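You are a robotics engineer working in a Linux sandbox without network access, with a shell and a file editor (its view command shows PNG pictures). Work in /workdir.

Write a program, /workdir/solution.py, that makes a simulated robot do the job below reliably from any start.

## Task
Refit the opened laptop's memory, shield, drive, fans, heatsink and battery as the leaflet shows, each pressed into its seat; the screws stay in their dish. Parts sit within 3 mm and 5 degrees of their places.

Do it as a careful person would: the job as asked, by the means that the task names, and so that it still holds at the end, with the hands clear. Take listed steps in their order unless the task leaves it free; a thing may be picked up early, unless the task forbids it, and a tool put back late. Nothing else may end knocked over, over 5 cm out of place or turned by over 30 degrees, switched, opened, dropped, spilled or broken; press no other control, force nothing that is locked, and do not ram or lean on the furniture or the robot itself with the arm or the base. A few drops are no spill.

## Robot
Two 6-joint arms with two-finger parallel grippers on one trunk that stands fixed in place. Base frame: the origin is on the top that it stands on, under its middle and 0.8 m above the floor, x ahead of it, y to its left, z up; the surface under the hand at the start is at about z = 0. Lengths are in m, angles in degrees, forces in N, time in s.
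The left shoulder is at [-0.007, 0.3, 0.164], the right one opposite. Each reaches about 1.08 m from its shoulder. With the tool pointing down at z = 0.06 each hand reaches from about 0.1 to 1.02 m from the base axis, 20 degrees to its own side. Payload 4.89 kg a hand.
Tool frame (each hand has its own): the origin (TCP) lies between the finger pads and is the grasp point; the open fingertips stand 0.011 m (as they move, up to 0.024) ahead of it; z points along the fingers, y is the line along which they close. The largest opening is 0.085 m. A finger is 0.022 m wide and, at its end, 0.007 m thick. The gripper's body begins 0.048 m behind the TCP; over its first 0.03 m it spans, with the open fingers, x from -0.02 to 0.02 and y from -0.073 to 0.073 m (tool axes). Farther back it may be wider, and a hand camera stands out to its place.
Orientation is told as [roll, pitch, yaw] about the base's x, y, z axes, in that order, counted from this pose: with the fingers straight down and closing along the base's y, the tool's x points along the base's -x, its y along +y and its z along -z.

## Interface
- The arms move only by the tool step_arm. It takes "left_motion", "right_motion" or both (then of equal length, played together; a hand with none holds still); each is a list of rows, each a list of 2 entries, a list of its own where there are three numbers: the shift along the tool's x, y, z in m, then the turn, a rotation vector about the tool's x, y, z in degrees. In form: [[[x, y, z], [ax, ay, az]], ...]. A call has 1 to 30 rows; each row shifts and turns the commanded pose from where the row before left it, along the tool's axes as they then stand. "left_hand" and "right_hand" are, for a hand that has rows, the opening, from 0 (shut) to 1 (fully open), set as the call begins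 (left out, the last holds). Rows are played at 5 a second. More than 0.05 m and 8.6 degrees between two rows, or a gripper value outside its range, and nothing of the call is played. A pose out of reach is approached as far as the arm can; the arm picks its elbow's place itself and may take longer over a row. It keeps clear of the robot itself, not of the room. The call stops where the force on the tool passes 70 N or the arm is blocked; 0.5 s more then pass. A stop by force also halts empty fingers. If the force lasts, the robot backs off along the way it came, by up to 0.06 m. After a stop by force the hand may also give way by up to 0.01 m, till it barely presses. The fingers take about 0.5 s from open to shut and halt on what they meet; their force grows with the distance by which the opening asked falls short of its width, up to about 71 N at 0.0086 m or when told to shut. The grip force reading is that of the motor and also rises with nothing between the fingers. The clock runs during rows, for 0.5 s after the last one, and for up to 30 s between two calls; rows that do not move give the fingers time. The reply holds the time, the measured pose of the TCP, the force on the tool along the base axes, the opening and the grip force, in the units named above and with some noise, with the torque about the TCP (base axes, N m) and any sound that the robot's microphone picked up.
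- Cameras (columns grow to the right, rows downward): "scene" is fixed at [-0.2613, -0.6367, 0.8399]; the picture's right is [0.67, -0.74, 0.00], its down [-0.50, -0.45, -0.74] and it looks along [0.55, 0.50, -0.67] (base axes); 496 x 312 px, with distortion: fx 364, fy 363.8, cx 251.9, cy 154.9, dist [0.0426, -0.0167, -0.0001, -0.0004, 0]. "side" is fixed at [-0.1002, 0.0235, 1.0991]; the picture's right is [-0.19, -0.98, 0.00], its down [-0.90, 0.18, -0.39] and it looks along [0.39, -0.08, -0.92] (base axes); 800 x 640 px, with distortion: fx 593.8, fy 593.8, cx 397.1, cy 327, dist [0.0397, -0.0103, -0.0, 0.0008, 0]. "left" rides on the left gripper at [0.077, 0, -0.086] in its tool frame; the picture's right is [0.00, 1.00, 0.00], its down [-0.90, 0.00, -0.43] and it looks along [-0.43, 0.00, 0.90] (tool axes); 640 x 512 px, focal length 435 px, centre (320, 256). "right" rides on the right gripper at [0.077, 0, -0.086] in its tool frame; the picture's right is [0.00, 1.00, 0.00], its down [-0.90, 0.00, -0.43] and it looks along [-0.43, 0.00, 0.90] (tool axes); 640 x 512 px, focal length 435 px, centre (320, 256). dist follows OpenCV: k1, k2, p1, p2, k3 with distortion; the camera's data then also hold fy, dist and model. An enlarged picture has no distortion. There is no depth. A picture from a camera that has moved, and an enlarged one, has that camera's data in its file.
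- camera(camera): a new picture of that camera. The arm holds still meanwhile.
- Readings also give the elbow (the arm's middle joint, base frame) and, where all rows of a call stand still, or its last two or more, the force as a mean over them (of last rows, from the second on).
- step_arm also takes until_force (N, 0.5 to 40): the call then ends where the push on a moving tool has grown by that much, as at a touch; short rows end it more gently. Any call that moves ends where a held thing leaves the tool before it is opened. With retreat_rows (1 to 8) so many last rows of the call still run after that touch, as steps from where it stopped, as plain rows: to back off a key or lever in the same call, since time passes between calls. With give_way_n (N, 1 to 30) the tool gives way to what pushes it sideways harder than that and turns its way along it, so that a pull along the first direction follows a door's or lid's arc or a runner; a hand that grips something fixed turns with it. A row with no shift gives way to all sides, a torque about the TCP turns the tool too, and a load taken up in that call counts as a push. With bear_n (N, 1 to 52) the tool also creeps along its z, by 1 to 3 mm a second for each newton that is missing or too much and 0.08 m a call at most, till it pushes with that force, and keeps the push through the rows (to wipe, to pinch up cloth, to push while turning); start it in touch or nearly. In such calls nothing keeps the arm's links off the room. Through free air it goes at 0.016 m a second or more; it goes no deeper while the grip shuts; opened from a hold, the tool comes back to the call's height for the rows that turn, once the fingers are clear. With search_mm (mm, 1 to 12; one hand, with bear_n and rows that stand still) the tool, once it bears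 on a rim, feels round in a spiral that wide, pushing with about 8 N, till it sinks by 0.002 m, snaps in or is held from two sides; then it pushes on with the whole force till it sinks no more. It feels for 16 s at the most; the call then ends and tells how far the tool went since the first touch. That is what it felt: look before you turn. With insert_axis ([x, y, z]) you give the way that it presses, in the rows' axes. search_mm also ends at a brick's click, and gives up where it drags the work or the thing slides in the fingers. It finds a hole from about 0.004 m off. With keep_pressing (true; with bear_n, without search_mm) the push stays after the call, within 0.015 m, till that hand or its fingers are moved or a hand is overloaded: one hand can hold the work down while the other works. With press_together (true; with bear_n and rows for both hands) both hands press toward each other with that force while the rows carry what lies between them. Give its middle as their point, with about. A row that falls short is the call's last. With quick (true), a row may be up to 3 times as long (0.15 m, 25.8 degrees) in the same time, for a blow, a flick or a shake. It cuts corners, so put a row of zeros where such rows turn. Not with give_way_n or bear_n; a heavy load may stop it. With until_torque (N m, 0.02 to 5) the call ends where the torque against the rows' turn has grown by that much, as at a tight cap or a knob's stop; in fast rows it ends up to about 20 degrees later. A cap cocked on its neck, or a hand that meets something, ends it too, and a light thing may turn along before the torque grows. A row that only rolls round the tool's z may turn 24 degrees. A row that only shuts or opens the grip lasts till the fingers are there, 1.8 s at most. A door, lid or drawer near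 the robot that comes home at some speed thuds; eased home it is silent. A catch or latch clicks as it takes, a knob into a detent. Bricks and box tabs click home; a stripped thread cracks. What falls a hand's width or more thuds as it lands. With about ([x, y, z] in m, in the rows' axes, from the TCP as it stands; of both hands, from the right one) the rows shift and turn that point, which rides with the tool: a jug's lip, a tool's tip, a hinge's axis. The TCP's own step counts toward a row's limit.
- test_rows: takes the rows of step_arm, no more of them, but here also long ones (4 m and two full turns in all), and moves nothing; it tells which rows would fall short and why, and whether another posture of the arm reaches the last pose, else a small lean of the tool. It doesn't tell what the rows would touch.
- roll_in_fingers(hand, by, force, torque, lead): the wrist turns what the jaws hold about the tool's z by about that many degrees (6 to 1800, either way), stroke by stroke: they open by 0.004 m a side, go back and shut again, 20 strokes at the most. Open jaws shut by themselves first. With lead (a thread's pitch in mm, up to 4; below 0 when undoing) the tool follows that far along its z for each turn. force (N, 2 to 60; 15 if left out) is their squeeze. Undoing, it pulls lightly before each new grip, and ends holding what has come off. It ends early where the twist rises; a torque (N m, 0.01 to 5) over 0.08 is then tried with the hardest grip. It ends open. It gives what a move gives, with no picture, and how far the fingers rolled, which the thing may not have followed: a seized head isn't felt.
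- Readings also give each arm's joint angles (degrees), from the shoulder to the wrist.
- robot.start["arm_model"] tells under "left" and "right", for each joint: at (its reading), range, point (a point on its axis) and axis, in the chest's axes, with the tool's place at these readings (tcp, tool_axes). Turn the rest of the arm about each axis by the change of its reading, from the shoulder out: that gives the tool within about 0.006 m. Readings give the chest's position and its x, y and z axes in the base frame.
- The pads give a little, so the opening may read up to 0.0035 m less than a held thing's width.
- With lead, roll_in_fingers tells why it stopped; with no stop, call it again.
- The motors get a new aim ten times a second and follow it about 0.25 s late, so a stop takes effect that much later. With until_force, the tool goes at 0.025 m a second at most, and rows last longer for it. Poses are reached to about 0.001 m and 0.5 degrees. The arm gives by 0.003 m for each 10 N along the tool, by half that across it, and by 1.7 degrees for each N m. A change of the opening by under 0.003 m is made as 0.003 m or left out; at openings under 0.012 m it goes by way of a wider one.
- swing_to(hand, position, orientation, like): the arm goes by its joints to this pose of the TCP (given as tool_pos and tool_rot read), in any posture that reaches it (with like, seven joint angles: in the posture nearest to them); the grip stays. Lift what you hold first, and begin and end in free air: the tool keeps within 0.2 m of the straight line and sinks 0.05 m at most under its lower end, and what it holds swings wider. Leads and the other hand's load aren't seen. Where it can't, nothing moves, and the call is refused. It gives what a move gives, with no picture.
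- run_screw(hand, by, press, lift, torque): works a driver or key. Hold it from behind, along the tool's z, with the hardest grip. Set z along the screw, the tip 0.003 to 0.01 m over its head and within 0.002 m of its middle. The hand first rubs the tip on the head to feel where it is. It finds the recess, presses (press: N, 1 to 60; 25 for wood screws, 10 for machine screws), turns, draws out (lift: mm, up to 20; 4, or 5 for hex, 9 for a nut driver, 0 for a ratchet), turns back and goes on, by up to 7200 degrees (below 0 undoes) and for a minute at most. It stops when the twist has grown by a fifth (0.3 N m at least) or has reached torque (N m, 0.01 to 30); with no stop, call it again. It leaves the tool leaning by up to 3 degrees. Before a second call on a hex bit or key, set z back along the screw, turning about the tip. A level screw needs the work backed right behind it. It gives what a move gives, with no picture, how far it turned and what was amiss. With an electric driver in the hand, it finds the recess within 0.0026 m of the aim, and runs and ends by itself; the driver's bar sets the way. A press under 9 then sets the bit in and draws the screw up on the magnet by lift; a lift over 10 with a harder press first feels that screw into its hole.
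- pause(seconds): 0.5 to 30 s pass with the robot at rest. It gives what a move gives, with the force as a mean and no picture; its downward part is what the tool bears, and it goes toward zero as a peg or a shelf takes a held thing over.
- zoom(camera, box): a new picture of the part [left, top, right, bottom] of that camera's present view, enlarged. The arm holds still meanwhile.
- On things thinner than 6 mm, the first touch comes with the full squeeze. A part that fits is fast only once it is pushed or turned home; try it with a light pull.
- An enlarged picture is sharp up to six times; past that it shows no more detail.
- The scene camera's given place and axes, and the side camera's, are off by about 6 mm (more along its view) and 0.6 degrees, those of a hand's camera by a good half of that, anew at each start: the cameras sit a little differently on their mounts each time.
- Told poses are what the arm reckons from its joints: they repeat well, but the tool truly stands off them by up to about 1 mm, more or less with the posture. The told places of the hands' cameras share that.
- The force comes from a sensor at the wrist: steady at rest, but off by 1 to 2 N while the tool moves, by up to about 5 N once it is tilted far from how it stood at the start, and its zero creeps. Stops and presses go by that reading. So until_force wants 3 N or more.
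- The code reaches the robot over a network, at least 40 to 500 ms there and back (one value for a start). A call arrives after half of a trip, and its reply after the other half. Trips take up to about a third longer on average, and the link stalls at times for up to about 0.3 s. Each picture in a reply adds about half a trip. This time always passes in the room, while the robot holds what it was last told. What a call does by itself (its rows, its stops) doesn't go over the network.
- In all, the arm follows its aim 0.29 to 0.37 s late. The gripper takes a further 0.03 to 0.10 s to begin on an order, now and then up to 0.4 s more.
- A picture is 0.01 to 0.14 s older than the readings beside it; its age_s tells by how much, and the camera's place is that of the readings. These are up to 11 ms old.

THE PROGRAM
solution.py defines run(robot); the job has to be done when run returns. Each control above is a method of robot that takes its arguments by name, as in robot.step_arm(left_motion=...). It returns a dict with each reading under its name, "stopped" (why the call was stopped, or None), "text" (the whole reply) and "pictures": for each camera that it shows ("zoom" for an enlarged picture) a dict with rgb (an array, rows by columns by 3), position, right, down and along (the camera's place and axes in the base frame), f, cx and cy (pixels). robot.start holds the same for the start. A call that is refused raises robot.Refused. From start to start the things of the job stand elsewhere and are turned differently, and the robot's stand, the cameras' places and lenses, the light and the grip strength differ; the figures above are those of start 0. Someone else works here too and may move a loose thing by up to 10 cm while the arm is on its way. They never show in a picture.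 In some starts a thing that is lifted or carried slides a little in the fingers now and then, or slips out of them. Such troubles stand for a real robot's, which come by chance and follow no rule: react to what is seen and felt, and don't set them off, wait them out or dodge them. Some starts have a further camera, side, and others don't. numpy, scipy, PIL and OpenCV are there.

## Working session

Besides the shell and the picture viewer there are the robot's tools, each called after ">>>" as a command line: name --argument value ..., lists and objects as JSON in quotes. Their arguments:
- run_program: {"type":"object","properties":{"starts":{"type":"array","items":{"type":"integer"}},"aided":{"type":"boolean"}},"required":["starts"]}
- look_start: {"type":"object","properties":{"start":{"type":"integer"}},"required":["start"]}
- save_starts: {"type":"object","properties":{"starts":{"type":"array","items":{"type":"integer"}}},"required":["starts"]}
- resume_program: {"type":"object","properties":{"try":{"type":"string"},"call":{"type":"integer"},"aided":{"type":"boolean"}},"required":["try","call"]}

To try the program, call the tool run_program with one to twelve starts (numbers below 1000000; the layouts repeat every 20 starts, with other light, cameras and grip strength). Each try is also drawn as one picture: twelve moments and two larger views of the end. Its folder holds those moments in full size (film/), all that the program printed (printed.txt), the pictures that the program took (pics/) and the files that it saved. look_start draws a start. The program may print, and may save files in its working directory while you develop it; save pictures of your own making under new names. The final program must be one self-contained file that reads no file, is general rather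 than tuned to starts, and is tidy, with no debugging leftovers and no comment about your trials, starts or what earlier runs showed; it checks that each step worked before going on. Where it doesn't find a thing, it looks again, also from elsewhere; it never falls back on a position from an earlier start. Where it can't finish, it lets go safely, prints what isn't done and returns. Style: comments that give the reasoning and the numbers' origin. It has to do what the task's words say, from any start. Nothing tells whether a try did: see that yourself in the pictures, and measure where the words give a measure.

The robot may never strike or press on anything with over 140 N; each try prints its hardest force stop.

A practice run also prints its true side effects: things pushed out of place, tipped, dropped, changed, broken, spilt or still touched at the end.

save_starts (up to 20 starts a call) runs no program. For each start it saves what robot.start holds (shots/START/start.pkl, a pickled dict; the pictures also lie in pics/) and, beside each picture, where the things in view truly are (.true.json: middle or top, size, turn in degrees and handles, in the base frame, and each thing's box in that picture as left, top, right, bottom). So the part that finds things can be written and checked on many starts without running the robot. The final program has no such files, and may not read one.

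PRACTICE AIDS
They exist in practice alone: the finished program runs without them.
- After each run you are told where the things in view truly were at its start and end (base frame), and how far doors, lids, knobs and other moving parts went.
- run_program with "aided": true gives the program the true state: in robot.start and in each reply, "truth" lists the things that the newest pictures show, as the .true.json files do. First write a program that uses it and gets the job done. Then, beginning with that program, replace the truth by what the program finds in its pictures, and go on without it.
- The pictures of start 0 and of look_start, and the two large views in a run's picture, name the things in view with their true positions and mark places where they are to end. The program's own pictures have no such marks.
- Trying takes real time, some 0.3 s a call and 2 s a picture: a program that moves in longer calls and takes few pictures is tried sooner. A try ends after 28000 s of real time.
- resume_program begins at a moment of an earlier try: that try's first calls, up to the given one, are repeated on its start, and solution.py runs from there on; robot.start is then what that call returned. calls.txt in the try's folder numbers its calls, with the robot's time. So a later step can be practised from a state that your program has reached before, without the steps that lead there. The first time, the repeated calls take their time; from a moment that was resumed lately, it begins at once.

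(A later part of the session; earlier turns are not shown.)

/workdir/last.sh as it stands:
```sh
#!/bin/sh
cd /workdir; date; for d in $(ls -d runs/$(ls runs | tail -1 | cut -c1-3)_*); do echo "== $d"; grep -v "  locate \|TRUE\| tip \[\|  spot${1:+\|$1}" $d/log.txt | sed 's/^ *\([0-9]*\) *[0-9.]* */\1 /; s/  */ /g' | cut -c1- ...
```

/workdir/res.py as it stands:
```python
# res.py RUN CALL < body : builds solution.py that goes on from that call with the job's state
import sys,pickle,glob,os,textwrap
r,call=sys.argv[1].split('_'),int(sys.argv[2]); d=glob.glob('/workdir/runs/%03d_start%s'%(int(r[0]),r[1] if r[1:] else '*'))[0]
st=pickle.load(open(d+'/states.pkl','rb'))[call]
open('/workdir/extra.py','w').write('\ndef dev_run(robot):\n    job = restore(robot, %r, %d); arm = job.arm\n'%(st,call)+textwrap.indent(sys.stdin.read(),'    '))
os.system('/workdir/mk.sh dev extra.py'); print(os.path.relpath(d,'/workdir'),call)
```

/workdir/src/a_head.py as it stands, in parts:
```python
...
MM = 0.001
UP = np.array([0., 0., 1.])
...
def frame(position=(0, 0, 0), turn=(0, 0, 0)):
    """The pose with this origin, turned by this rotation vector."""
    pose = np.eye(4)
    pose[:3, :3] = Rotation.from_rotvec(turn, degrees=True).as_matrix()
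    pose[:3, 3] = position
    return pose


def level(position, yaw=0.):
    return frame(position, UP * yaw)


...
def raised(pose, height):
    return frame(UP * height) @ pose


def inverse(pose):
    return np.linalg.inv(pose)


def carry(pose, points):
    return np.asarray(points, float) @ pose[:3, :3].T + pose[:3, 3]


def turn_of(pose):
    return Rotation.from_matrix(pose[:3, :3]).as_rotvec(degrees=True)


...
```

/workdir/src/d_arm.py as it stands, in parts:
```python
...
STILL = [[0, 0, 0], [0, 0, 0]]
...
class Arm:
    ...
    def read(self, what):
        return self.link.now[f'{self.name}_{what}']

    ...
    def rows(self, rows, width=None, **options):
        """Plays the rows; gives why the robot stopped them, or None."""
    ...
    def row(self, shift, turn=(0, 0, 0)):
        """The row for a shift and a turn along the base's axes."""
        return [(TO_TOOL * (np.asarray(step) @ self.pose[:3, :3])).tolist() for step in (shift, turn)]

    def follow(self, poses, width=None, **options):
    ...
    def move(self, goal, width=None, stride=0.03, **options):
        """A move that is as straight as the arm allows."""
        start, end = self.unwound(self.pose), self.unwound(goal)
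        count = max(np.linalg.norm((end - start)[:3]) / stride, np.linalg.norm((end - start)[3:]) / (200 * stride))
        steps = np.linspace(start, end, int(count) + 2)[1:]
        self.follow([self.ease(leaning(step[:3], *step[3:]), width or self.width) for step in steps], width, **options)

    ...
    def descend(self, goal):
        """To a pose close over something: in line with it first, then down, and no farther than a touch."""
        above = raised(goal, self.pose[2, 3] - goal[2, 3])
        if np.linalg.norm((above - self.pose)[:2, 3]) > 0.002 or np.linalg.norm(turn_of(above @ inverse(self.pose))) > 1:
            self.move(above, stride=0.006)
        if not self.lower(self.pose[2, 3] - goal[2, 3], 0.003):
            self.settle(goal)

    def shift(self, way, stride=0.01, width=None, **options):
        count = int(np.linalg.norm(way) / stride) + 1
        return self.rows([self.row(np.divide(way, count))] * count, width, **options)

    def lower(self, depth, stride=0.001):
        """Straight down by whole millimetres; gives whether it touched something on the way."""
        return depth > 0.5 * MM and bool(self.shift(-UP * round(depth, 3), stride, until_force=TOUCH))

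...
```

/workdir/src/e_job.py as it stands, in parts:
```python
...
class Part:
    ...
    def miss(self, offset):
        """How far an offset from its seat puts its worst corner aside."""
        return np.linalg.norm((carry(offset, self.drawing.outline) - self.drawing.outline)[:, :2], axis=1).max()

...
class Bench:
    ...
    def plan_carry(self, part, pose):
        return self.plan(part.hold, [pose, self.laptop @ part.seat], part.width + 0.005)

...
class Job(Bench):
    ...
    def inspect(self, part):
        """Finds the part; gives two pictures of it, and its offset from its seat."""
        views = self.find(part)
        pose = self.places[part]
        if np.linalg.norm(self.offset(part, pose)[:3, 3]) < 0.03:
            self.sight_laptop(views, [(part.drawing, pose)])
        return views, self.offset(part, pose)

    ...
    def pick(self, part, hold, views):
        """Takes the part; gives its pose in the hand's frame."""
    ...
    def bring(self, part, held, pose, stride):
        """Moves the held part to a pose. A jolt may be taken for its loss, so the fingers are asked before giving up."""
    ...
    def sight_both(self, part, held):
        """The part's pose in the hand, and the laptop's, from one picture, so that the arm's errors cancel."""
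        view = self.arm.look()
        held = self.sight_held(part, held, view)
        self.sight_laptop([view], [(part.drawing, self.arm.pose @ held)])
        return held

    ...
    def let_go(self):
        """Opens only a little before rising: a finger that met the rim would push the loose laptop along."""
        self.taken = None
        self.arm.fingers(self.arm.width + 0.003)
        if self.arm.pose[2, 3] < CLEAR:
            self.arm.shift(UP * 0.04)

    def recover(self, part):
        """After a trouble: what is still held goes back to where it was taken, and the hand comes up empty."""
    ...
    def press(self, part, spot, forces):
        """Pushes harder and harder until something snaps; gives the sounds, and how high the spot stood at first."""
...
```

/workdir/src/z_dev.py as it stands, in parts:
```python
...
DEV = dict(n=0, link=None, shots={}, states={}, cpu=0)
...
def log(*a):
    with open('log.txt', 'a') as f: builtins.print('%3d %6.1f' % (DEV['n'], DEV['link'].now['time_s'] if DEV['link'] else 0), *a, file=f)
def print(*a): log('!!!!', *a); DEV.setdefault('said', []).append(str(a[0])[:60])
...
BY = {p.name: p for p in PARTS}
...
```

```bash
cd /workdir && W=500 ./last.sh "dither\|>> p" | sed 's/ held .*//'
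```

```text
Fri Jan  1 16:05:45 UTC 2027
== runs/075_start6
489 INSPECT heatsink left (0.09 -0.46 2.39 | 0.69 0.22 -0.20)
506 RUB (44, 163, 0.3) t18.23 | 0.1,-0.3 z18.03 F-0,0,6 |-10 -0.0,-0.6 z17.93 F3,-2,5 |-10 -1.2,-0.5 z17.93 F3,-2,7 |-10 -2.2,-0.4 z17.93 F3,-3,5 |-10 -3.1,-0.5 z17.63 F4,-2,5 |-10 -4.5,-0.6 z18.03 F3,-3,5 |-10 -5.2,-0.7 z17.83 F4,-4,5 | -5.2,-0.7 z17.83 F0,1,3 | -5.2,-0.7 z17.93 F0,1,3
511 INSPECT heatsink left (-0.25 -0.68 2.37 | 0.68 0.22 -0.07)
516 TAP (44, 163, 0.3) 17.89 []
533 RUB (44, 163, 0.3) t18.03 | 0.1,-0.1 z17.83 F-1,2,5 |01 0.0,0.0 z17.83 F0,-2,5 |01 0.0,0.4 z17.83 F0,-2,5 |01 0.1,0.8 z17.83 F1,-5,7 |01 0.2,1.6 z17.73 F1,-7,6 |-10 0.2,1.5 z17.73 F3,-5,6 |-10 0.1,1.5 z17.73 F5,-4,6 |-10 -0.0,1.5 z17.73 F5,-4,6 | -0.3,1.3 z17.73 F0,-2,3 | -0.2,0.9 z17.83 F-0,1,3
538 INSPECT heatsink left (-0.12 -0.63 2.41 | 0.63 0.47 -0.09)
543 TAP (44, 163, 0.3) 17.91 []
563 RUB (44, 163, 0.3) t17.83 | 0.1,-1.1 z17.83 F-0,-2,5 |0-1 0.1,-1.2 z17.73 F-1,1,6 |0-1 0.3,-1.8 z17.53 F-1,2,6 |0-1 0.2,-2.4 z17.83 F1,2,6 |0-1 0.2,-3.9 z17.73 F1,2,6 |10 0.2,-3.9 z17.73 F-2,1,6 |10 1.1,-3.9 z17.73 F-2,-0,4 |10 1.4,-3.9 z17.53 F-3,-0,5 | 2.0,-4.0 z17.83 F-0,1,4 | 2.0,-4.0 z17.93 F-0,1,4
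568 INSPECT heatsink left (-0.24 -0.64 2.17 | 0.56 0.24 -0.13)
573 TAP (44, 163, 0.3) 17.79 []
```

```bash
cd /workdir && grep -H "SWEEP\|PROBE pinch" runs/0[3-7]*/log.txt | sed 's/^runs.//; s/_start[0-9]*.log.txt: *\([0-9]*\) *[0-9.]* */ \1 /; s/  */ /g' | cut -c1-300 | head -14; for r in $(grep -l "SWEEP" runs/0[3-7]*/log.txt); do grep "INSPECT\|TAP\|SWEEP" $r | sed 's/^ *\([0-9]*\) *[0-9.]* */\1 /; s/  */ /g' | cut -c1-70 | head -24; done | head -50
```

```text
044 390 PROBE pinch (-43.7, 122) w 9.6 g 39 off [-0.64 0.15 -0.19] | -0.0,0.0 z13.71 F-5.9,0.8,5 | -0.0,0.0 z13.71 F-3.2,0.3,4 | -0.3,0.0 z13.71 F-0.6,-0.5,3 | -0.9,-0.0 z13.41 F-0.8,0.2,6 | -1.2,-0.1 z13.51 F-1.9,-0.2,1
044 444 PROBE pinch (-43.7, 122) w 9.6 g 39 off [-0.59 -0.33 -0.09] | 0.0,0.0 z13.91 F-4.9,0.6,4 | 0.2,0.1 z13.91 F-5.2,-3.0,4 | 1.1,0.7 z13.71 F-4.2,-4.8,4 | 0.4,0.8 z14.01 F-1.2,0.4,4
044 496 PROBE pinch (-43.7, 122) w 9.6 g 39 off [-0.38 -0.16 -0.29] | 0.0,0.0 z13.61 F-4.9,1.4,4 | 0.0,0.0 z13.61 F-2.0,0.7,4 | -0.4,-0.0 z13.61 F0.3,0.5,6 | -0.4,-0.0 z13.71 F-0.9,0.3,1
045 391 PROBE pinch (-45.3, 122) w 9.6 g 17 off [-0.33 0.3 -0.19] | 0.0,0.0 z13.71 F-2.6,0.6,4 | -0.1,-0.0 z13.71 F1.0,-0.3,3 | -0.5,-0.1 z13.81 F2.1,-1.0,3 | -1.0,-0.1 z13.81 F2.7,-0.9,3 | -2.3,-0.3 z13.81 F4.0,-1.7,2 | -2.2,-0.5 z13.81 F-1.9,0.0,4
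045 429 PROBE pinch (-45.3, 122) w 9.6 g 42 off [-0.05 0.62 -0.39] | 0.0,-0.0 z13.61 F-1.5,-0.6,1 | 0.2,0.3 z13.71 F-1.4,-4.2,1 | 0.4,0.4 z13.71 F-2.4,-4.2,4 | 0.0,0.1 z13.61 F-1.1,-1.3,1
045 471 PROBE pinch (-45.3, 122) w 9.6 g 18 off [-0.22 0.16 -0.19] | 0.0,0.0 z13.81 F0.5,-0.4,1 | -0.3,-0.1 z13.71 F2.1,-1.5,4 | -0.5,-0.3 z14.01 F2.3,-1.0,4 | -0.7,-0.4 z14.01 F0.2,-0.3,1
045 510 PROBE pinch (-45.3, 122) w 6.7 g 0 off [-0.02 -0.53 2.21] | -0.2,-0.0 z16.46 F-0.4,0.2,1 | 0.3,0.8 z16.46 F-0.9,-1.0,3 | 0.3,1.5 z16.36 F-0.5,0.0,2 | 0.3,1.5 z16.46 F-0.1,0.1,2
046 391 PROBE pinch (-45.3, 122) w 9.6 g 18 off [-0.35 0.13 -0.29] | 0.0,-0.0 z13.71 F-2.4,0.9,4 | -0.2,0.1 z13.71 F0.9,-0.3,3 | -0.7,0.1 z13.81 F2.7,-1.2,3 | -1.2,0.1 z13.71 F3.3,-0.9,3 | -2.4,-0.0 z13.51 F4.3,-1.3,3 | -2.3,-0.1 z13.61 F-1.8,0.7,2
047 391 PROBE pinch (-45.6, 122) w 9.6 g 39 off [-0.11 0. -0.49] | 0.0,0.0 z13.51 F-2.5,0.4,3 | -0.3,-0.0 z13.51 F1.2,-0.7,3 | -0.7,0.2 z13.61 F3.3,-1.7,2 | -2.0,0.3 z13.51 F1.9,-1.0,4 | -2.4,0.4 z13.61 F4.6,-2.1,2 | -2.4,0.1 z13.41 F-1.3,0.0,1
047 407 PROBE pinch (-45.6, 122) w 9.6 g 19 off [0.3 0.43 0.31] | 0.1,-0.0 z14.31 F-1.0,-0.1,1 | -0.1,-0.0 z14.31 F1.9,-0.6,3 | -0.9,-0.0 z14.61 F1.8,-0.9,3 | -1.6,0.1 z14.61 F1.8,-1.2,3 | -1.6,-0.0 z14.71 F-0.9,-0.2,2
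047 474 PROBE pinch (-45.6, 122) w 9.6 g 16 off [-0.21 -0.33 0.21] | 0.0,0.0 z14.21 F-1.6,0.2,4 | -0.4,0.0 z14.21 F1.7,-1.0,1 | -1.5,-0.4 z13.91 F2.4,-0.8,1 | -2.0,-0.6 z14.01 F3.3,-0.9,1 | -1.8,-0.5 z14.01 F-0.6,0.3,1
049 391 PROBE pinch (-45.6, 122) w 9.6 g 17 off [-0.45 -0.18 -0.39] | -0.0,-0.0 z13.51 F-2.6,0.6,4 | -0.1,-0.0 z13.61 F1.1,-0.3,3 | -0.7,-0.0 z13.71 F1.1,-0.6,3 | -1.6,-0.0 z13.61 F3.5,-2.6,0 | -1.7,-0.0 z13.51 F4.2,-2.1,2 | -1.6,-0.2 z13.51 F-1.1,-0.4,1
053 355 SWEEP 30.0,143.6 z16.5 F-1.3,-0.6,0.9 | 29.3,144.5 z16.5 F-0.9,-0.1,1.0 | 29.2,145.4 z16.3 F-0.7,0.1,1.0 | 29.4,146.3 z16.3 F-1.0,0.2,1.1 | 29.7,147.4 z16.3 F-0.5,0.0,0.6
059 337 SWEEP 35.0,152.9 z16.6 F-0.9,-0.4,0.6 | 34.5,154.1 z16.5 F-0.5,-0.2,0.8 | 34.6,155.1 z16.5 F-0.7,-1.0,0.8 | 34.4,155.7 z16.6 F-1.3,-2.3,0.8 | 34.2,156.7 z16.5 F-1.9,-2.5,1.3 | 34.5,157.4 z16.6 F-1.2,-3.3,0.8 | 34.5,157.8 z16.8 F-1.7,-4.4,0.5 | 34.9,158.7 z16.9 F-1.3,-6.1,1.0
332 TAP (18, 163, 0.3) 18.33 []
341 TAP (18, -161, 0.3) 15.33 []
355 SWEEP 30.0,143.6 z16.5 F-1.3,-0.6,0.9 | 29.3,144.5 z16.5 F-0.9,-0.
360 INSPECT heatsink left (0.06 -0.30 2.28 | 0.81 -0.55 -0.19)
365 TAP (18, 163, 0.3) 18.23 []
372 TAP (18, -161, 0.3) 15.61 []
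390 INSPECT heatsink left (-0.14 -0.46 2.27 | 0.71 -0.01 -0.00)
409 INSPECT heatsink left (0.04 0.59 1.14 | 0.33 0.29 -0.04)
425 INSPECT heatsink left (0.20 0.19 -0.11 | 0.29 0.13 -0.09)
337 SWEEP 35.0,152.9 z16.6 F-0.9,-0.4,0.6 | 34.5,154.1 z16.5 F-0.5,-0.
342 INSPECT heatsink left (0.14 -0.29 1.91 | 0.69 -0.00 -0.12)
348 TAP (18, 165, 0.3) 17.79 []
358 TAP (18, -161, 0.3) 15.29 []
342 SWEEP 15.1,151.8 z17.4 F-0.6,-0.2,1.0 | 15.3,152.5 z17.2 F-0.5,0.4
347 INSPECT heatsink left (-0.10 -0.44 1.88 | 0.66 -0.16 -0.14)
352 TAP (18, 165, 0.3) 17.49 []
360 TAP (18, -161, 0.3) 15.59 []
22 INSPECT heatsink left (76.47 492.94 4.16 | -0.89 0.31 0.82)
78 INSPECT heatsink left (-0.14 -0.65 1.64 | 0.52 -0.19 -0.02)
83 TAP (18, 165, 0.3) 17.11 []
93 TAP (18, -161, 0.3) 15.41 []
98 INSPECT heatsink left (-0.05 -0.49 1.50 | 0.48 -0.07 -0.04)
154 INSPECT heatsink left (2.96 -0.81 1.80 | 0.65 0.25 -0.96)
159 TAP (18, 165, 0.3) 17.51 []
165 TAP (18, -161, 0.3) 15.63 []
170 INSPECT heatsink left (2.95 -0.80 1.78 | 0.65 0.28 -0.97)
214 INSPECT heatsink left (1.64 -1.25 2.85 | -0.23 -0.48 0.24)
223 TAP (18, 165, 0.3) 16.83 []
230 TAP (18, -161, 0.3) 17.93 []
248 SWEEP 14.5,149.7 z14.6 F-1.6,0.6,8.6 | 14.5,149.7 z14.6 F-1.6,-2.6
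253 INSPECT heatsink left (-0.05 -0.63 1.29 | 0.39 0.07 -0.26)
271 INSPECT heatsink left (-0.04 -0.67 1.46 | 0.41 -0.01 -0.26)
275 INSPECT heatsink left (-0.07 -0.68 1.38 | 0.44 -0.06 -0.29)
280 TAP (18, 165, 0.3) 16.91 []
286 TAP (18, -161, 0.3) 15.53 []
```

```bash
cd /workdir && for r in 066 067; do grep "LAND\|INSPECT\|TAP" runs/${r}_start6/log.txt | sed 's/^ *\([0-9]*\) *[0-9.]* */\1 /; s/  */ /g; s/heatsink left//' | cut -c1-110 | head -30; echo; done; grep -c "fin\| L " runs/06[5-9]*/log.txt runs/07[01]*/log.txt
```

```text
489 INSPECT  (0.04 -0.44 2.43 | 0.70 0.19 -0.19)
507 LAND aligned (-0.5, 1.5, 1.5, None, 0, 0) (-0.06 -0.91 11.62 | 1.60 0.24 -0.09) [-0.1, 0.6, -0.3] 
509 LAND down (-0.16 -1.14 9.37 | 1.50 0.24 -0.09) [-0.4, 0.9, 1.5] 
510 LAND shifted (0.15 0.36 9.47 | 1.50 0.24 -0.09) [-0.7, -0.8, -0.3] p
512 LAND level (-0.82 0.33 5.97 | 0.20 0.04 -0.19) [-0.4, -2.8, 0.7] s
513 LAND seen (-0.51 0.26 6.08 | 0.09 0.12 -0.13) [-0.4, -2.8, 0.7] 
525 TAP (18, 160, 0.3) 18.21 []
530 INSPECT  (0.01 -0.47 2.47 | 0.65 0.41 -0.26)
550 LAND aligned (-0.5, 1.5, 1.5, None, 0, 0) (0.00 -0.69 11.74 | 1.49 -0.08 -0.08) [-0.1, 1.4, -0.6] p
552 LAND down (0.30 -0.89 9.74 | 1.49 -0.08 -0.08) [0.3, 1.0, 0.7] s
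553 LAND shifted (-0.23 0.58 9.22 | 1.39 0.02 -0.08) [-0.8, -0.9, -0.6] 
555 LAND level (-0.25 0.41 6.65 | 0.59 -0.18 -0.08) [-0.3, -1.6, 1.2] 
556 LAND seen (-0.35 0.31 6.88 | 0.66 -0.32 -0.04) [-0.3, -1.6, 1.2] 
570 INSPECT  (0.16 -0.48 2.50 | 0.62 0.68 -0.28)
591 LAND aligned (-0.5, 2.2, 1.5, None, 0, 0) (-0.35 -0.43 10.21 | 1.22 0.15 0.19) [-0.3, -0.2, 0.0] 
593 LAND down (-0.12 -0.93 8.79 | 1.22 0.05 0.19) [-0.4, 0.7, 1.2] 
594 LAND shifted (-0.49 0.56 8.47 | 1.12 0.15 0.09) [-2.3, -5.3, -0.1] 
596 LAND level (-0.27 0.62 5.79 | -0.18 -0.06 -0.01) [-1.1, -3.6, 1.2] 
597 LAND seen (-0.39 0.33 5.82 | -0.28 0.07 -0.02) [-1.1, -3.6, 1.2] 
605 TAP (18, 160, 0.3) 18.23 []
610 INSPECT  (-0.17 -0.65 2.45 | 0.68 0.31 -0.16)
629 LAND aligned (-0.5, 2.2, 1.5, None, 0, 0) (-0.09 -0.36 11.01 | 1.26 0.14 0.07) [0.8, 0.3, 0.3] ps
631 LAND down (0.08 -0.90 8.91 | 1.36 0.34 -0.03) [0.2, 0.6, 0.8] 
632 LAND shifted (-0.54 0.02 9.08 | 1.26 0.44 -0.23) [-1.5, -4.8, 0.3] 
634 LAND level (-0.06 0.30 5.91 | 0.16 0.33 -0.13) [-1.3, -3.7, 1.4] 
635 LAND seen (-0.50 -0.27 5.76 | 0.06 0.57 -0.08) [-1.3, -3.7, 1.4] 
644 TAP (18, 160, 0.3) 18.03 []
649 INSPECT  (-0.22 -0.71 2.45 | 0.69 0.27 -0.09)
673 LAND aligned (-0.5, 1.1, 1.5, 2, 0, 0) (0.09 -0.31 12.01 | 1.67 -0.26 -0.21) [0.3, 0.8, -0.2] pp
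675 LAND down (0.08 -0.70 5.91 | 1.67 -0.26 -0.21) [0.6, 0.0, 0.8] 

504 INSPECT  (-0.13 -0.69 2.25 | 0.59 0.41 -0.28)
521 INSPECT  (-2.41 0.07 3.21 | -0.47 -0.61 -0.98)
545 INSPECT  (-3.27 0.36 2.45 | -0.21 -2.29 -1.30)
551 TAP (18, 160, 0.3) 16.89 []

runs/065_start6/log.txt:0
runs/066_start6/log.txt:1
runs/067_start6/log.txt:0
runs/068_start6/log.txt:0
runs/069_start6/log.txt:25
runs/070_start6/log.txt:46
runs/071_start6/log.txt:33
```

```bash
cd /workdir && for r in 070; do grep "LAND\|INSPECT\|TAP" runs/${r}_start6/log.txt | sed 's/^ *\([0-9]*\) *[0-9.]* */\1 /; s/  */ /g; s/heatsink left//; s/LAND //' | cut -c1-100 | head -58; echo; done
```

```text
489 INSPECT  (0.10 -0.46 2.36 | 0.68 0.27 -0.22)
510 aligned (-2.5, 2.5, -0.2, -1.5) L -0.1,-2.5,7.7 R -0.1,-2.2,21.9 ry 0.2 [-0.3, 0.2, 1.1] 0.08 ps
512 down L -0.3,-1.8,0.6 R -0.3,-1.5,14.7 ry 0.3 [0.1, 1.0, 1.3] 0.08 
514 shifted L 0.6,-0.7,-3.4 R 0.6,-0.3,13.7 ry -0.1 [0.2, 1.2, -0.3] -0.18 
516 level L -0.2,-0.7,1.0 R -0.2,-0.7,8.1 ry 0.0 [-0.1, 1.6, 1.4] -0.4 
517 wiggle 0 L -0.2,-0.7,1.1 R -0.2,-0.7,8.1 ry -0.1 [-0.5, 2.7, 3.6] -0.38 
518 wiggle 1 L -0.5,-0.1,1.0 R -0.5,-0.1,8.0 ry -0.1 [-0.4, -1.7, 3.3] -0.33 
519 wiggle -1 L -0.5,-0.1,1.5 R -0.5,-0.0,7.9 ry 0.0 [-0.5, 1.6, 2.2] -0.33 
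520 wiggle -1 L -0.3,-0.7,1.7 R -0.3,-0.7,7.6 ry 0.0 [-0.5, 4.9, 2.2] -0.28 
521 wiggle 1 L -0.3,-0.8,0.6 R -0.3,-0.8,7.6 ry -0.1 [-0.5, 0.2, 3.2] -0.37 p
522 seen L -0.1,-0.8,1.7 R -0.1,-0.7,6.0 ry -0.4 [-0.5, 0.2, 3.2] -0.37 
530 INSPECT  (-0.34 -0.86 4.57 | -0.38 -0.60 -0.01)
536 TAP (18, 165, 0.3) 17.09 []
541 INSPECT  (-0.17 -0.82 4.56 | -0.43 -0.63 0.00)
563 aligned (-2.5, 2.5, -0.2, -1.5) L 0.1,-2.5,8.4 R 0.5,-2.2,22.3 ry -0.0 [-0.4, 0.5, 1.0] -0.03 s
565 down L 0.5,-2.6,0.6 R 0.3,-2.2,15.7 ry -0.0 [0.1, 1.0, 0.2] -0.01 
567 shifted L -0.4,-0.3,-2.2 R 0.0,0.1,14.1 ry -0.0 [-0.1, -0.2, -0.4] -0.04 
569 level L -0.7,-0.3,2.4 R -0.3,-0.2,8.6 ry -0.0 [0.0, 0.6, 0.0] -0.18 
570 wiggle 0 L -0.3,-0.3,1.1 R 0.1,-0.2,7.9 ry -0.1 [-0.5, 1.4, 3.3] -0.19 
571 wiggle 1 L -0.3,0.6,1.7 R -0.5,0.6,7.9 ry -0.1 [-0.7, -2.4, 1.2] -0.06 
572 wiggle -1 L -0.7,0.6,1.7 R -0.3,0.7,7.9 ry -0.1 [-0.1, 0.0, 1.1] -0.1 
573 wiggle -1 L -0.6,0.3,1.6 R 0.4,0.4,7.8 ry -0.0 [-0.2, 3.7, 1.8] -0.07 
574 wiggle 1 L -0.6,0.3,1.6 R 0.4,0.4,7.8 ry -0.0 [-0.5, 0.6, 0.8] -0.05 
575 seen L -1.6,0.4,2.4 R 0.7,0.4,6.3 ry -0.4 [-0.5, 0.6, 0.8] -0.05 
583 INSPECT  (-0.14 0.06 4.91 | -0.26 -0.91 0.21)
588 TAP (18, 165, 0.3) 19.81 []
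593 INSPECT  (-0.04 0.15 4.90 | -0.42 -0.50 0.18)
618 aligned (-2.5, 2.5, -0.6, -1.5) L 1.0,-2.0,8.3 R -0.8,-1.7,22.2 ry -0.1 [-0.2, 0.3, 0.3] -0.11 p
620 down L 1.4,-1.7,2.7 R -0.9,-1.5,14.9 ry -0.0 [0.7, 0.7, 0.9] 0.09 
622 shifted L 0.9,-1.2,-1.1 R 0.3,-0.8,14.0 ry -0.1 [0.2, -0.3, 1.4] 0.15 
624 level L -0.4,-0.8,0.0 R -0.4,-0.7,9.2 ry -0.3 [0.6, 0.1, 0.5] -0.16 
625 wiggle 0 L -0.4,-0.8,-0.2 R -0.4,-0.7,9.0 ry -0.3 [0.2, 0.8, 1.5] -0.18 
626 wiggle 1 L -0.6,0.8,-0.5 R -0.5,0.9,8.7 ry -0.3 [0.3, 0.7, 1.2] -0.2 
627 wiggle -1 L -0.2,-0.5,-0.2 R -0.2,-0.4,8.4 ry -0.5 [0.2, 1.5, 3.4] -0.14 
628 wiggle -1 L -0.2,-0.7,0.2 R -0.1,-0.6,8.2 ry -0.4 [0.0, 3.9, 2.6] -0.16 
629 wiggle 1 L -0.2,-0.7,0.2 R -0.1,-0.6,8.2 ry -0.4 [0.6, 0.5, 0.6] -0.13 
630 seen L -1.2,-0.5,1.5 R 0.1,-0.5,6.5 ry -0.8 [0.6, 0.5, 0.6] -0.13 
638 INSPECT  (0.56 -0.51 5.53 | -0.36 -0.68 0.13)
645 TAP (18, 165, 0.3) 20.59 []
650 INSPECT  (1.14 -0.43 5.44 | -0.39 -0.67 0.28)
691 aligned (-2.5, 2.5, 0.3, -1.5) L -0.6,-2.3,9.4 R 0.6,-2.0,22.9 ry 0.1 [0.3, 0.8, -0.3] -0.22 
693 down L -1.3,-2.2,1.6 R 0.6,-2.0,14.6 ry -0.0 [0.0, 0.1, 1.2] 0.11 
695 shifted L -1.5,-0.3,-2.6 R -0.3,0.1,13.9 ry -0.0 [-0.9, -2.8, 1.2] -0.05 
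697 level L -0.9,-0.2,-1.5 R 0.4,-0.1,6.7 ry 0.2 [-0.5, 0.1, 1.7] -0.06 
698 wiggle 0 L -0.9,-0.2,-1.5 R 0.4,-0.1,6.7 ry 0.2 [-0.3, 0.3, 1.6] -0.14 
699 seen L -0.4,-0.6,-0.8 R 0.5,-0.5,6.3 ry -0.1 [-0.3, 0.3, 1.6] -0.14 
707 INSPECT  (0.07 -0.83 4.95 | -0.15 -0.27 -0.01)
712 TAP (18, 165, 0.3) 17.61 []
717 INSPECT  (-0.28 -0.67 2.43 | 0.66 0.34 -0.13)
739 aligned (-2.5, 2.5, -0.2, -1.5) L 0.2,-2.9,9.3 R -0.0,-2.6,22.1 ry -0.4 [0.4, 0.7, -0.1] -0.17 
741 down L -0.0,-3.0,4.0 R 0.4,-2.9,13.8 ry -0.5 [0.6, 0.9, 0.7] 0.1 
743 shifted L -0.0,-0.6,-3.0 R -0.3,-0.2,14.0 ry 0.4 [0.0, -2.1, 0.9] -0.06 
745 level L -0.1,0.2,-1.1 R -0.4,0.3,8.8 ry 0.2 [-0.2, -1.1, -0.2] -0.12 
746 wiggle 0 L -0.2,0.2,-1.4 R 0.2,0.3,8.4 ry -0.0 [-0.9, -2.0, 3.3] -0.09 
747 wiggle 1 L -0.1,0.2,-1.4 R 0.3,0.3,8.4 ry -0.0 [-0.8, -1.9, 3.3] -0.1 
748 wiggle -1 L 0.2,-0.1,-1.4 R 0.6,0.0,8.4 ry -0.0 [0.1, 0.7, 3.2] -0.26 
749 wiggle -1 L 0.7,-0.2,-1.5 R 0.4,-0.1,8.3 ry -0.0 [0.6, -0.5, 3.1] -0.1 
750 wiggle 1 L 0.3,-0.1,-1.6 R -0.0,0.0,8.2 ry 0.1 [-1.6, -3.5, 3.3] -0.12 
```

```bash
cd /workdir && cat >> src/z_dev.py <<'EOF'
def landing5(job, H, views, y0=-0.3, shift=1, tilt=1.1, rock=2.3):
    arm = job.arm; _, hold = job.plan_carry(H, job.places[H]); held = job.pick(H, hold, views)
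    G = np.array([0, -0.086, 0])
    def entry(y, t): return frame(G + [0, y * MM, 0], (t, 0, 0)) @ frame(-G)
    def note(w):
        o = job.offset(H, arm.pose @ held); f = lambda y: '%.1f,%.1f,%.1f' % tuple(carry(o, (0, y * MM, 0)) * 1000 - [0, y, 0])
        log('LAND', w, 'L', f(165), 'R', f(-165), 'ry %.1f' % turn_of(o)[1], arm.read('contact_force'), arm.read('torque')[0], ''.join(x[0] for x in job.link.sounds[DEV['ns']:])); DEV['ns'] = len(job.link.sounds)
    E = entry(y0, tilt)
    job.bring(H, held, raised(job.laptop @ H.seat @ E, 0.03), 0.02)
    held = job.sight_both(H, held)
    arm.descend(raised(job.laptop @ H.seat @ E, 0.014) @ inverse(held)); held = job.sight_both(H, held)
    for rnd in range(4):
        for attempt in range(5):
            goal = raised(job.laptop @ H.seat @ E, 0.0095) @ inverse(held)
            if attempt > 1 or rnd: arm.move(raised(goal, 0.004) @ level((0, 0, 0), 2 * (-1) ** attempt))
            arm.descend(goal); held = job.sight_both(H, held)
            offset = inverse(E) @ job.offset(H, arm.pose @ held)
            if H.miss(offset) < 0.0009 + 0.0001 * attempt: break
        note('aligned')
        arm.lower(offset[2, 3] - 2.6 * MM); arm.rows([STILL] * 2); note('down')
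        if carry(job.offset(H, arm.pose @ held), G)[2] < 0.004: break
        arm.shift(UP * 0.006)
    S = job.laptop @ H.seat
    arm.rows([arm.row(S[:3, 1] * shift * MM)] + [STILL] * 2); note('shifted')
    P = carry(arm.pose @ held, G - [0.044, 0, 0]); start = arm.pose
    arm.follow([frame(P, -S[:3, 0] * rock * k / 4) @ frame(-P) @ start for k in (1, 2, 3, 4)]); arm.rows([STILL] * 2); note('rocked')
    job.places[H] = arm.pose @ held; job.let_go()
    job.inspect(H); job.press(H, np.array([0.018, 0.165, 0]), [12])
    return job.inspect(H)[0]
EOF
python3 res.py 64_6 485 <<'EOF'
H = BY['heatsink']
views, off = job.inspect(H)
for k in range(6):
    try: views = landing5(job, H, views)
    except Trouble as t: print(t); job.recover(H); views, off = job.inspect(H)
EOF
```

```text
runs/064_start6 485
```

>>> resume_program --try "runs/064_start6" --call 485

```text
start 6: the program ran to its end; ended at 1761 s after 444 calls; force stops 0; side effects: none; picture: runs/076_start6/film.png
truly, at the start (base frame, m): memory module middle [0.235, 0.12, 0.016], turned -90.0 degrees; memory shield middle [0.17, 0.12, 0.013], turned -90.0 degrees; teal ssd middle [0.203, 0.025, 0.016], turned 0.0 degrees; brown cooling fan middle [0.191, 0.317, 0.018], turned -90.0 degrees; black cooling fan middle [0.195, 0.227, 0.018], turned -90.0 degrees; heatsink middle [0.342, 0.181, 0.016], turned -90.0 degrees; laptop battery middle [0.548, -0.434, 0.003], turned 95.0 degrees; red antenna lead middle [0.362, -0.503, 0.045], turned to 150.0 degrees (shut 0.0, open 150.0); keyboard ribbon cable middle [0.338, -0.314, 0.009], turned to -0.0 degrees (shut 0.0, open 50.0); sensor ribbon cable middle [0.327, -0.35, 0.01], turned to -0.0 degrees (shut 0.0, open 50.0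); usb board ribbon cable middle [0.331, -0.38, 0.009], turned to -0.0 degrees (shut 0.0, open 50.0); backlight ribbon cable middle [0.326, -0.339, 0.01], turned to -0.0 degrees (shut 0.0, open 50.0); keyboard connector latch middle [0.314, -0.314, 0.012], turned to -0.0 degrees (shut 0.0, open 90.0); touchpad ribbon cable middle [0.338, -0.276, 0.009], turned to -0.0 degrees (shut 0.0, open 50.0); bit magnetiser middle [0.435, -0.021, 0.01], turned -90.0 degrees; laptop lid middle [0.299, -0.3, 0.003], turned to -0.0 degrees (shut 0.0, open 135.0)
truly, at the end (base frame, m): memory shield middle [0.225, -0.269, 0.012], turned -90.0 degrees; teal ssd middle [0.189, -0.304, 0.012], turned -90.0 degrees; brown cooling fan middle [0.271, -0.183, 0.011], turned -90.0 degrees; black cooling fan middle [0.274, -0.408, 0.011], turned -90.0 degrees; heatsink middle [0.262, -0.301, 0.013], turned -90.0 degrees; laptop battery middle [0.548, -0.434, 0.003], turned 95.0 degrees; opened laptop middle [0.298, -0.3, 0.012], turned -90.0 degrees; keyboard connector latch middle [0.315, -0.314, 0.012], turned to -0.0 degrees (shut 0.0, open 90.0); blue precision screwdriver middle [0.152, -0.287, 0.011], turned 1.0 degrees; backlight connector latch middle [0.315, -0.339, 0.012], turned to -0.0 degrees (shut 0.0, open 90.0); sensor connector latch middle [0.315, -0.35, 0.012], turned to -0.0 degrees (shut 0.0, open 90.0); laptop lid middle [0.3, -0.3, 0.003], turned to -0.0 degrees (shut 0.0, open 135.0); touchpad connector latch middle [0.315, -0.276, 0.012], turned to -0.0 degrees (shut 0.0, open 90.0); backlight ribbon cable middle [0.327, -0.339, 0.01], turned to -0.0 degrees (shut 0.0, open 50.0); usb board connector latch middle [0.315, -0.38, 0.012], turned to -0.0 degrees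 (shut 0.0, open 90.0); sensor ribbon cable middle [0.327, -0.35, 0.01], turned to -0.0 degrees (shut 0.0, open 50.0)
truly, parts that move: red antenna lead turns from 0 (shut) to 150 (open) degrees: 150 at the start, 150 to 150 on the way, 150 at the end; keyboard ribbon cable turns from 0 (shut) to 50 (open) degrees: -0 at the start, -0 to -0 on the way, -0 at the end; sensor ribbon cable turns from 0 (shut) to 50 (open) degrees: -0 at the start, -0 to -0 on the way, -0 at the end; usb board ribbon cable turns from 0 (shut) to 50 (open) degrees: -0 at the start, -0 to -0 on the way, 0 at the end; backlight ribbon cable turns from 0 (shut) to 50 (open) degrees: -0 at the start, -0 to -0 on the way, -0 at the end; keyboard connector latch turns from 0 (shut) to 90 (open) degrees: -0 at the start, -0 to -0 on the way, -0 at the end; touchpad ribbon cable turns from 0 (shut) to 50 (open) degrees: -0 at the start, -0 to -0 on the way, 0 at the end; laptop lid turns from 0 (shut) to 135 (open) degrees: -0 at the start, -0 to -0 on the way, -0 at the end
real 1056 s; 1 troubles; ssssspspspspspspspspspsp 5 seated
```

```bash
cd /workdir && ./last.sh "dither\|>> p\| offset " | sed 's/heatsink left//; s/LAND //'
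```

```text
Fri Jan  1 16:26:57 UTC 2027
== runs/076_start6
489 INSPECT  (0.04 -0.44 2.43 | 0.70 0.19 -0.19)
508 aligned L 0.2,-0.8,12.5 R 0.0,-0.7,7.7 ry 0.2 [0.3, 0.5, -0.3] -0.17 
510 down L 0.2,-0.5,9.5 R 0.1,-0.5,5.3 ry 0.1 [0.7, -0.2, 1.0] -0.13 
524 aligned L -0.7,-0.1,16.4 R 0.1,-0.0,7.2 ry -0.3 [-0.4, 1.1, -0.1] -0.26 
526 down L -0.8,-0.2,13.0 R 0.0,-0.1,4.9 ry -0.3 [-0.2, 0.6, 0.7] -0.19 
531 aligned L 0.2,-0.6,13.5 R -0.3,-0.6,8.7 ry -0.1 [0.4, 0.5, 0.0] -0.2 
533 down L 0.2,-0.3,9.6 R -0.3,-0.3,4.8 ry -0.1 [-0.4, 0.6, 1.0] -0.11 
541 aligned L -0.6,-0.4,14.6 R 0.3,-0.4,8.7 ry -0.1 [-0.1, 0.6, -0.6] -0.19 ps
543 down L -0.5,-0.7,10.9 R 0.4,-0.7,5.0 ry -0.2 [-0.3, 1.0, 1.7] -0.24 
545 shifted L -0.4,0.3,16.5 R 0.5,0.3,10.6 ry -0.1 [-0.3, -0.3, -0.1] -0.07 p
547 rocked L -0.4,0.5,8.9 R -0.0,0.6,14.6 ry -0.3 [-1.3, -2.6, 0.7] 0.04 
553 INSPECT  (-0.96 -0.12 6.76 | 2.04 -0.85 0.12)
557 !!!! the heatsink is not under the fingers
563 INSPECT  (-0.49 -0.33 4.25 | 1.20 0.08 0.05)
584 aligned L -0.7,-0.2,15.4 R -0.1,-0.1,6.9 ry 0.1 [0.0, 0.6, -0.2] -0.18 s
586 down L -0.7,0.3,12.7 R -0.1,0.4,4.7 ry 0.1 [0.1, 1.2, 1.4] -0.24 
593 aligned L -0.6,-0.4,14.1 R 0.2,-0.3,9.2 ry -0.2 [0.4, 0.2, 0.0] -0.13 
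595 down L -0.5,-0.6,9.9 R 0.3,-0.6,5.5 ry -0.2 [-0.4, 0.2, 0.9] -0.13 
600 aligned L -0.6,-0.1,15.1 R 0.2,-0.0,8.4 ry -0.2 [-0.2, 0.3, -0.2] -0.15 
602 down L -0.9,-0.2,10.8 R -0.1,-0.1,5.2 ry -0.2 [-0.2, -2.3, 0.5] -0.24 
607 aligned L -0.4,-0.6,14.0 R 0.1,-0.6,7.3 ry -0.1 [0.1, 0.7, -0.3] -0.23 
609 down L -0.2,-0.8,11.2 R 0.3,-0.7,5.0 ry 0.0 [-0.1, 1.1, 1.0] -0.15 
611 shifted L -0.5,0.2,17.7 R 0.0,0.3,11.5 ry 0.0 [1.0, 0.0, -0.6] -0.1 p
613 rocked L -0.3,0.4,8.0 R 0.2,0.5,14.6 ry 0.0 [0.0, -0.6, 1.0] 0.12 s
619 INSPECT  (0.41 -0.23 5.18 | 0.01 -0.43 -0.05)
627 PRESSED heatsink 165 proud 6.31 left 0.1 t:20.31 12:16.61 10:16.71 2:17.11 
632 INSPECT  (-0.14 -0.76 4.87 | -0.34 -0.48 0.02)
653 aligned L 0.0,0.1,13.6 R 0.4,0.1,7.9 ry -0.3 [-0.4, -0.4, -0.3] -0.03 p
655 down L -0.1,-0.5,9.2 R -0.3,-0.5,5.8 ry -0.4 [-0.8, -2.7, 0.4] -0.12 
670 aligned L -0.1,-0.7,13.0 R 0.4,-0.7,7.2 ry 0.2 [0.3, 0.1, -0.1] -0.13 s
672 down L -0.1,-0.8,11.5 R 0.4,-0.8,5.0 ry 0.1 [0.5, 0.8, 1.2] -0.12 
680 aligned L 0.1,-0.4,13.4 R 0.1,-0.3,7.8 ry 0.3 [0.1, 0.4, -0.1] -0.18 
682 down L 0.1,-0.6,12.0 R 0.6,-0.5,6.4 ry 0.3 [-1.2, -1.4, 0.1] -0.16 
690 aligned L -0.1,-0.5,13.8 R 0.5,-0.4,7.9 ry 0.1 [0.5, 0.1, 0.2] -0.13 
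692 down L 0.1,-0.4,10.7 R 0.6,-0.3,4.8 ry 0.0 [0.4, 0.5, 0.9] -0.21 
694 shifted L -0.2,1.0,16.8 R 0.4,1.1,10.9 ry 0.1 [0.0, -0.4, 0.1] -0.06 p
696 rocked L 0.2,0.7,8.3 R 0.2,0.8,15.1 ry -0.1 [-1.0, -2.5, 0.8] -0.07 s
702 INSPECT  (0.54 -0.78 4.65 | -0.09 1.12 -0.01)
710 PRESSED heatsink 165 proud 2.53 left -0.3 t:17.11['pop'] 12:16.53 10:16.53 2:16.97 
715 INSPECT  (-0.01 -0.83 4.69 | -0.36 -0.48 0.13)
741 aligned L -0.6,-0.1,15.5 R 0.3,0.0,8.0 ry -0.1 [0.5, 0.4, -0.9] -0.18 
743 down L -0.4,0.0,11.6 R 0.6,0.1,4.7 ry -0.2 [0.2, 0.2, 0.8] -0.15 
748 aligned L 0.5,-0.5,12.9 R 0.1,-0.5,9.2 ry -0.1 [0.2, 0.3, -1.2] -0.16 
750 down L 0.2,-0.9,8.7 R -0.3,-0.9,5.0 ry -0.1 [0.1, 0.5, 0.0] -0.19 
759 aligned L -0.7,-0.3,13.0 R -0.6,-0.2,7.3 ry -0.3 [0.4, 0.3, -0.3] -0.17 
761 down L -1.1,-0.4,11.5 R -0.5,-0.3,5.2 ry -0.3 [0.3, 0.4, 0.9] -0.07 s
781 aligned L 0.6,-0.8,13.2 R -0.3,-0.7,7.7 ry 0.1 [0.2, 0.6, -0.5] -0.2 
783 down L 0.5,-0.8,11.6 R -0.4,-0.8,5.5 ry 0.1 [0.5, 0.7, 0.0] -0.19 
785 shifted L 0.3,0.6,17.2 R -0.6,0.6,11.1 ry 0.1 [0.3, 0.7, -0.9] -0.21 
787 rocked L 0.1,0.5,8.4 R -0.7,0.6,14.3 ry -0.0 [-0.3, 0.0, 0.4] 0.0 
793 INSPECT  (0.74 -0.20 5.42 | -0.16 -0.73 0.07)
802 PRESSED heatsink 165 proud 6.44 left -0.1 t:20.39 12:16.69 10:16.57 2:17.31 
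807 INSPECT  (-0.18 -0.70 2.48 | 0.66 0.38 -0.26)
828 aligned L 0.8,-0.4,14.1 R 0.2,-0.4,7.2 ry 0.2 [0.3, 0.1, -0.1] -0.13 
830 down L 0.9,-0.8,11.8 R 0.3,-0.7,5.5 ry 0.2 [0.6, 0.7, 0.9] -0.2 
837 aligned L -0.8,-0.4,14.4 R -0.5,-0.4,7.6 ry 0.2 [0.3, 0.1, -0.8] -0.12 
839 down L -1.1,0.3,12.2 R -0.7,0.3,5.4 ry 0.2 [-0.1, 0.3, 0.9] -0.13 
853 aligned L -0.6,-0.0,14.1 R 0.6,0.0,8.6 ry -0.3 [0.5, -0.2, 0.1] -0.06 
855 down L -0.4,0.2,11.1 R 0.9,0.2,5.6 ry -0.4 [1.3, 0.7, 1.0] -0.17 
860 aligned L 0.8,-0.6,14.5 R 0.1,-0.5,8.1 ry 0.1 [1.0, -0.3, -0.5] -0.07 
862 down L 0.7,-0.6,11.1 R 0.1,-0.6,5.4 ry -0.0 [0.8, 0.4, 0.2] -0.13 
864 shifted L 0.7,0.0,17.4 R 0.0,0.1,11.0 ry 0.1 [1.1, -0.3, -0.9] -0.06 
866 rocked L 0.6,-0.4,9.2 R -0.6,-0.4,14.4 ry 0.1 [-0.3, -1.1, 1.4] 0.21 
872 INSPECT  (0.10 -0.49 2.48 | 0.74 0.32 -0.35)
881 PRESSED heatsink 165 proud 4.25 left 0.0 t:18.33 12:17.29 10:17.19['pop'] 2:17.81 
886 INSPECT  (-0.23 -0.70 2.41 | 0.67 0.33 -0.36)
904 aligned L 0.3,-1.0,15.2 R -0.7,-0.9,8.4 ry -0.1 [0.3, 0.5, -0.3] -0.16 
906 down L 0.2,-0.3,8.7 R -0.8,-0.2,1.2 ry 0.0 [0.9, 0.6, 1.9] -0.05 
907 shifted L -0.2,0.3,8.3 R -1.2,0.3,1.5 ry 0.0 [-0.6, -2.4, 1.4] -0.02 
909 rocked L -0.6,0.3,1.1 R -0.4,0.4,5.2 ry -0.5 [-2.2, -1.9, 1.5] 0.11 
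916 INSPECT  (0.18 -0.38 2.25 | 0.56 0.54 -0.32)
924 PRESSED heatsink 165 proud 3.67 left 0.0 t:18.03 12:17.09 10:16.69 2:17.43 
929 INSPECT  (-0.19 -0.73 2.29 | 0.63 0.28 -0.28)
```

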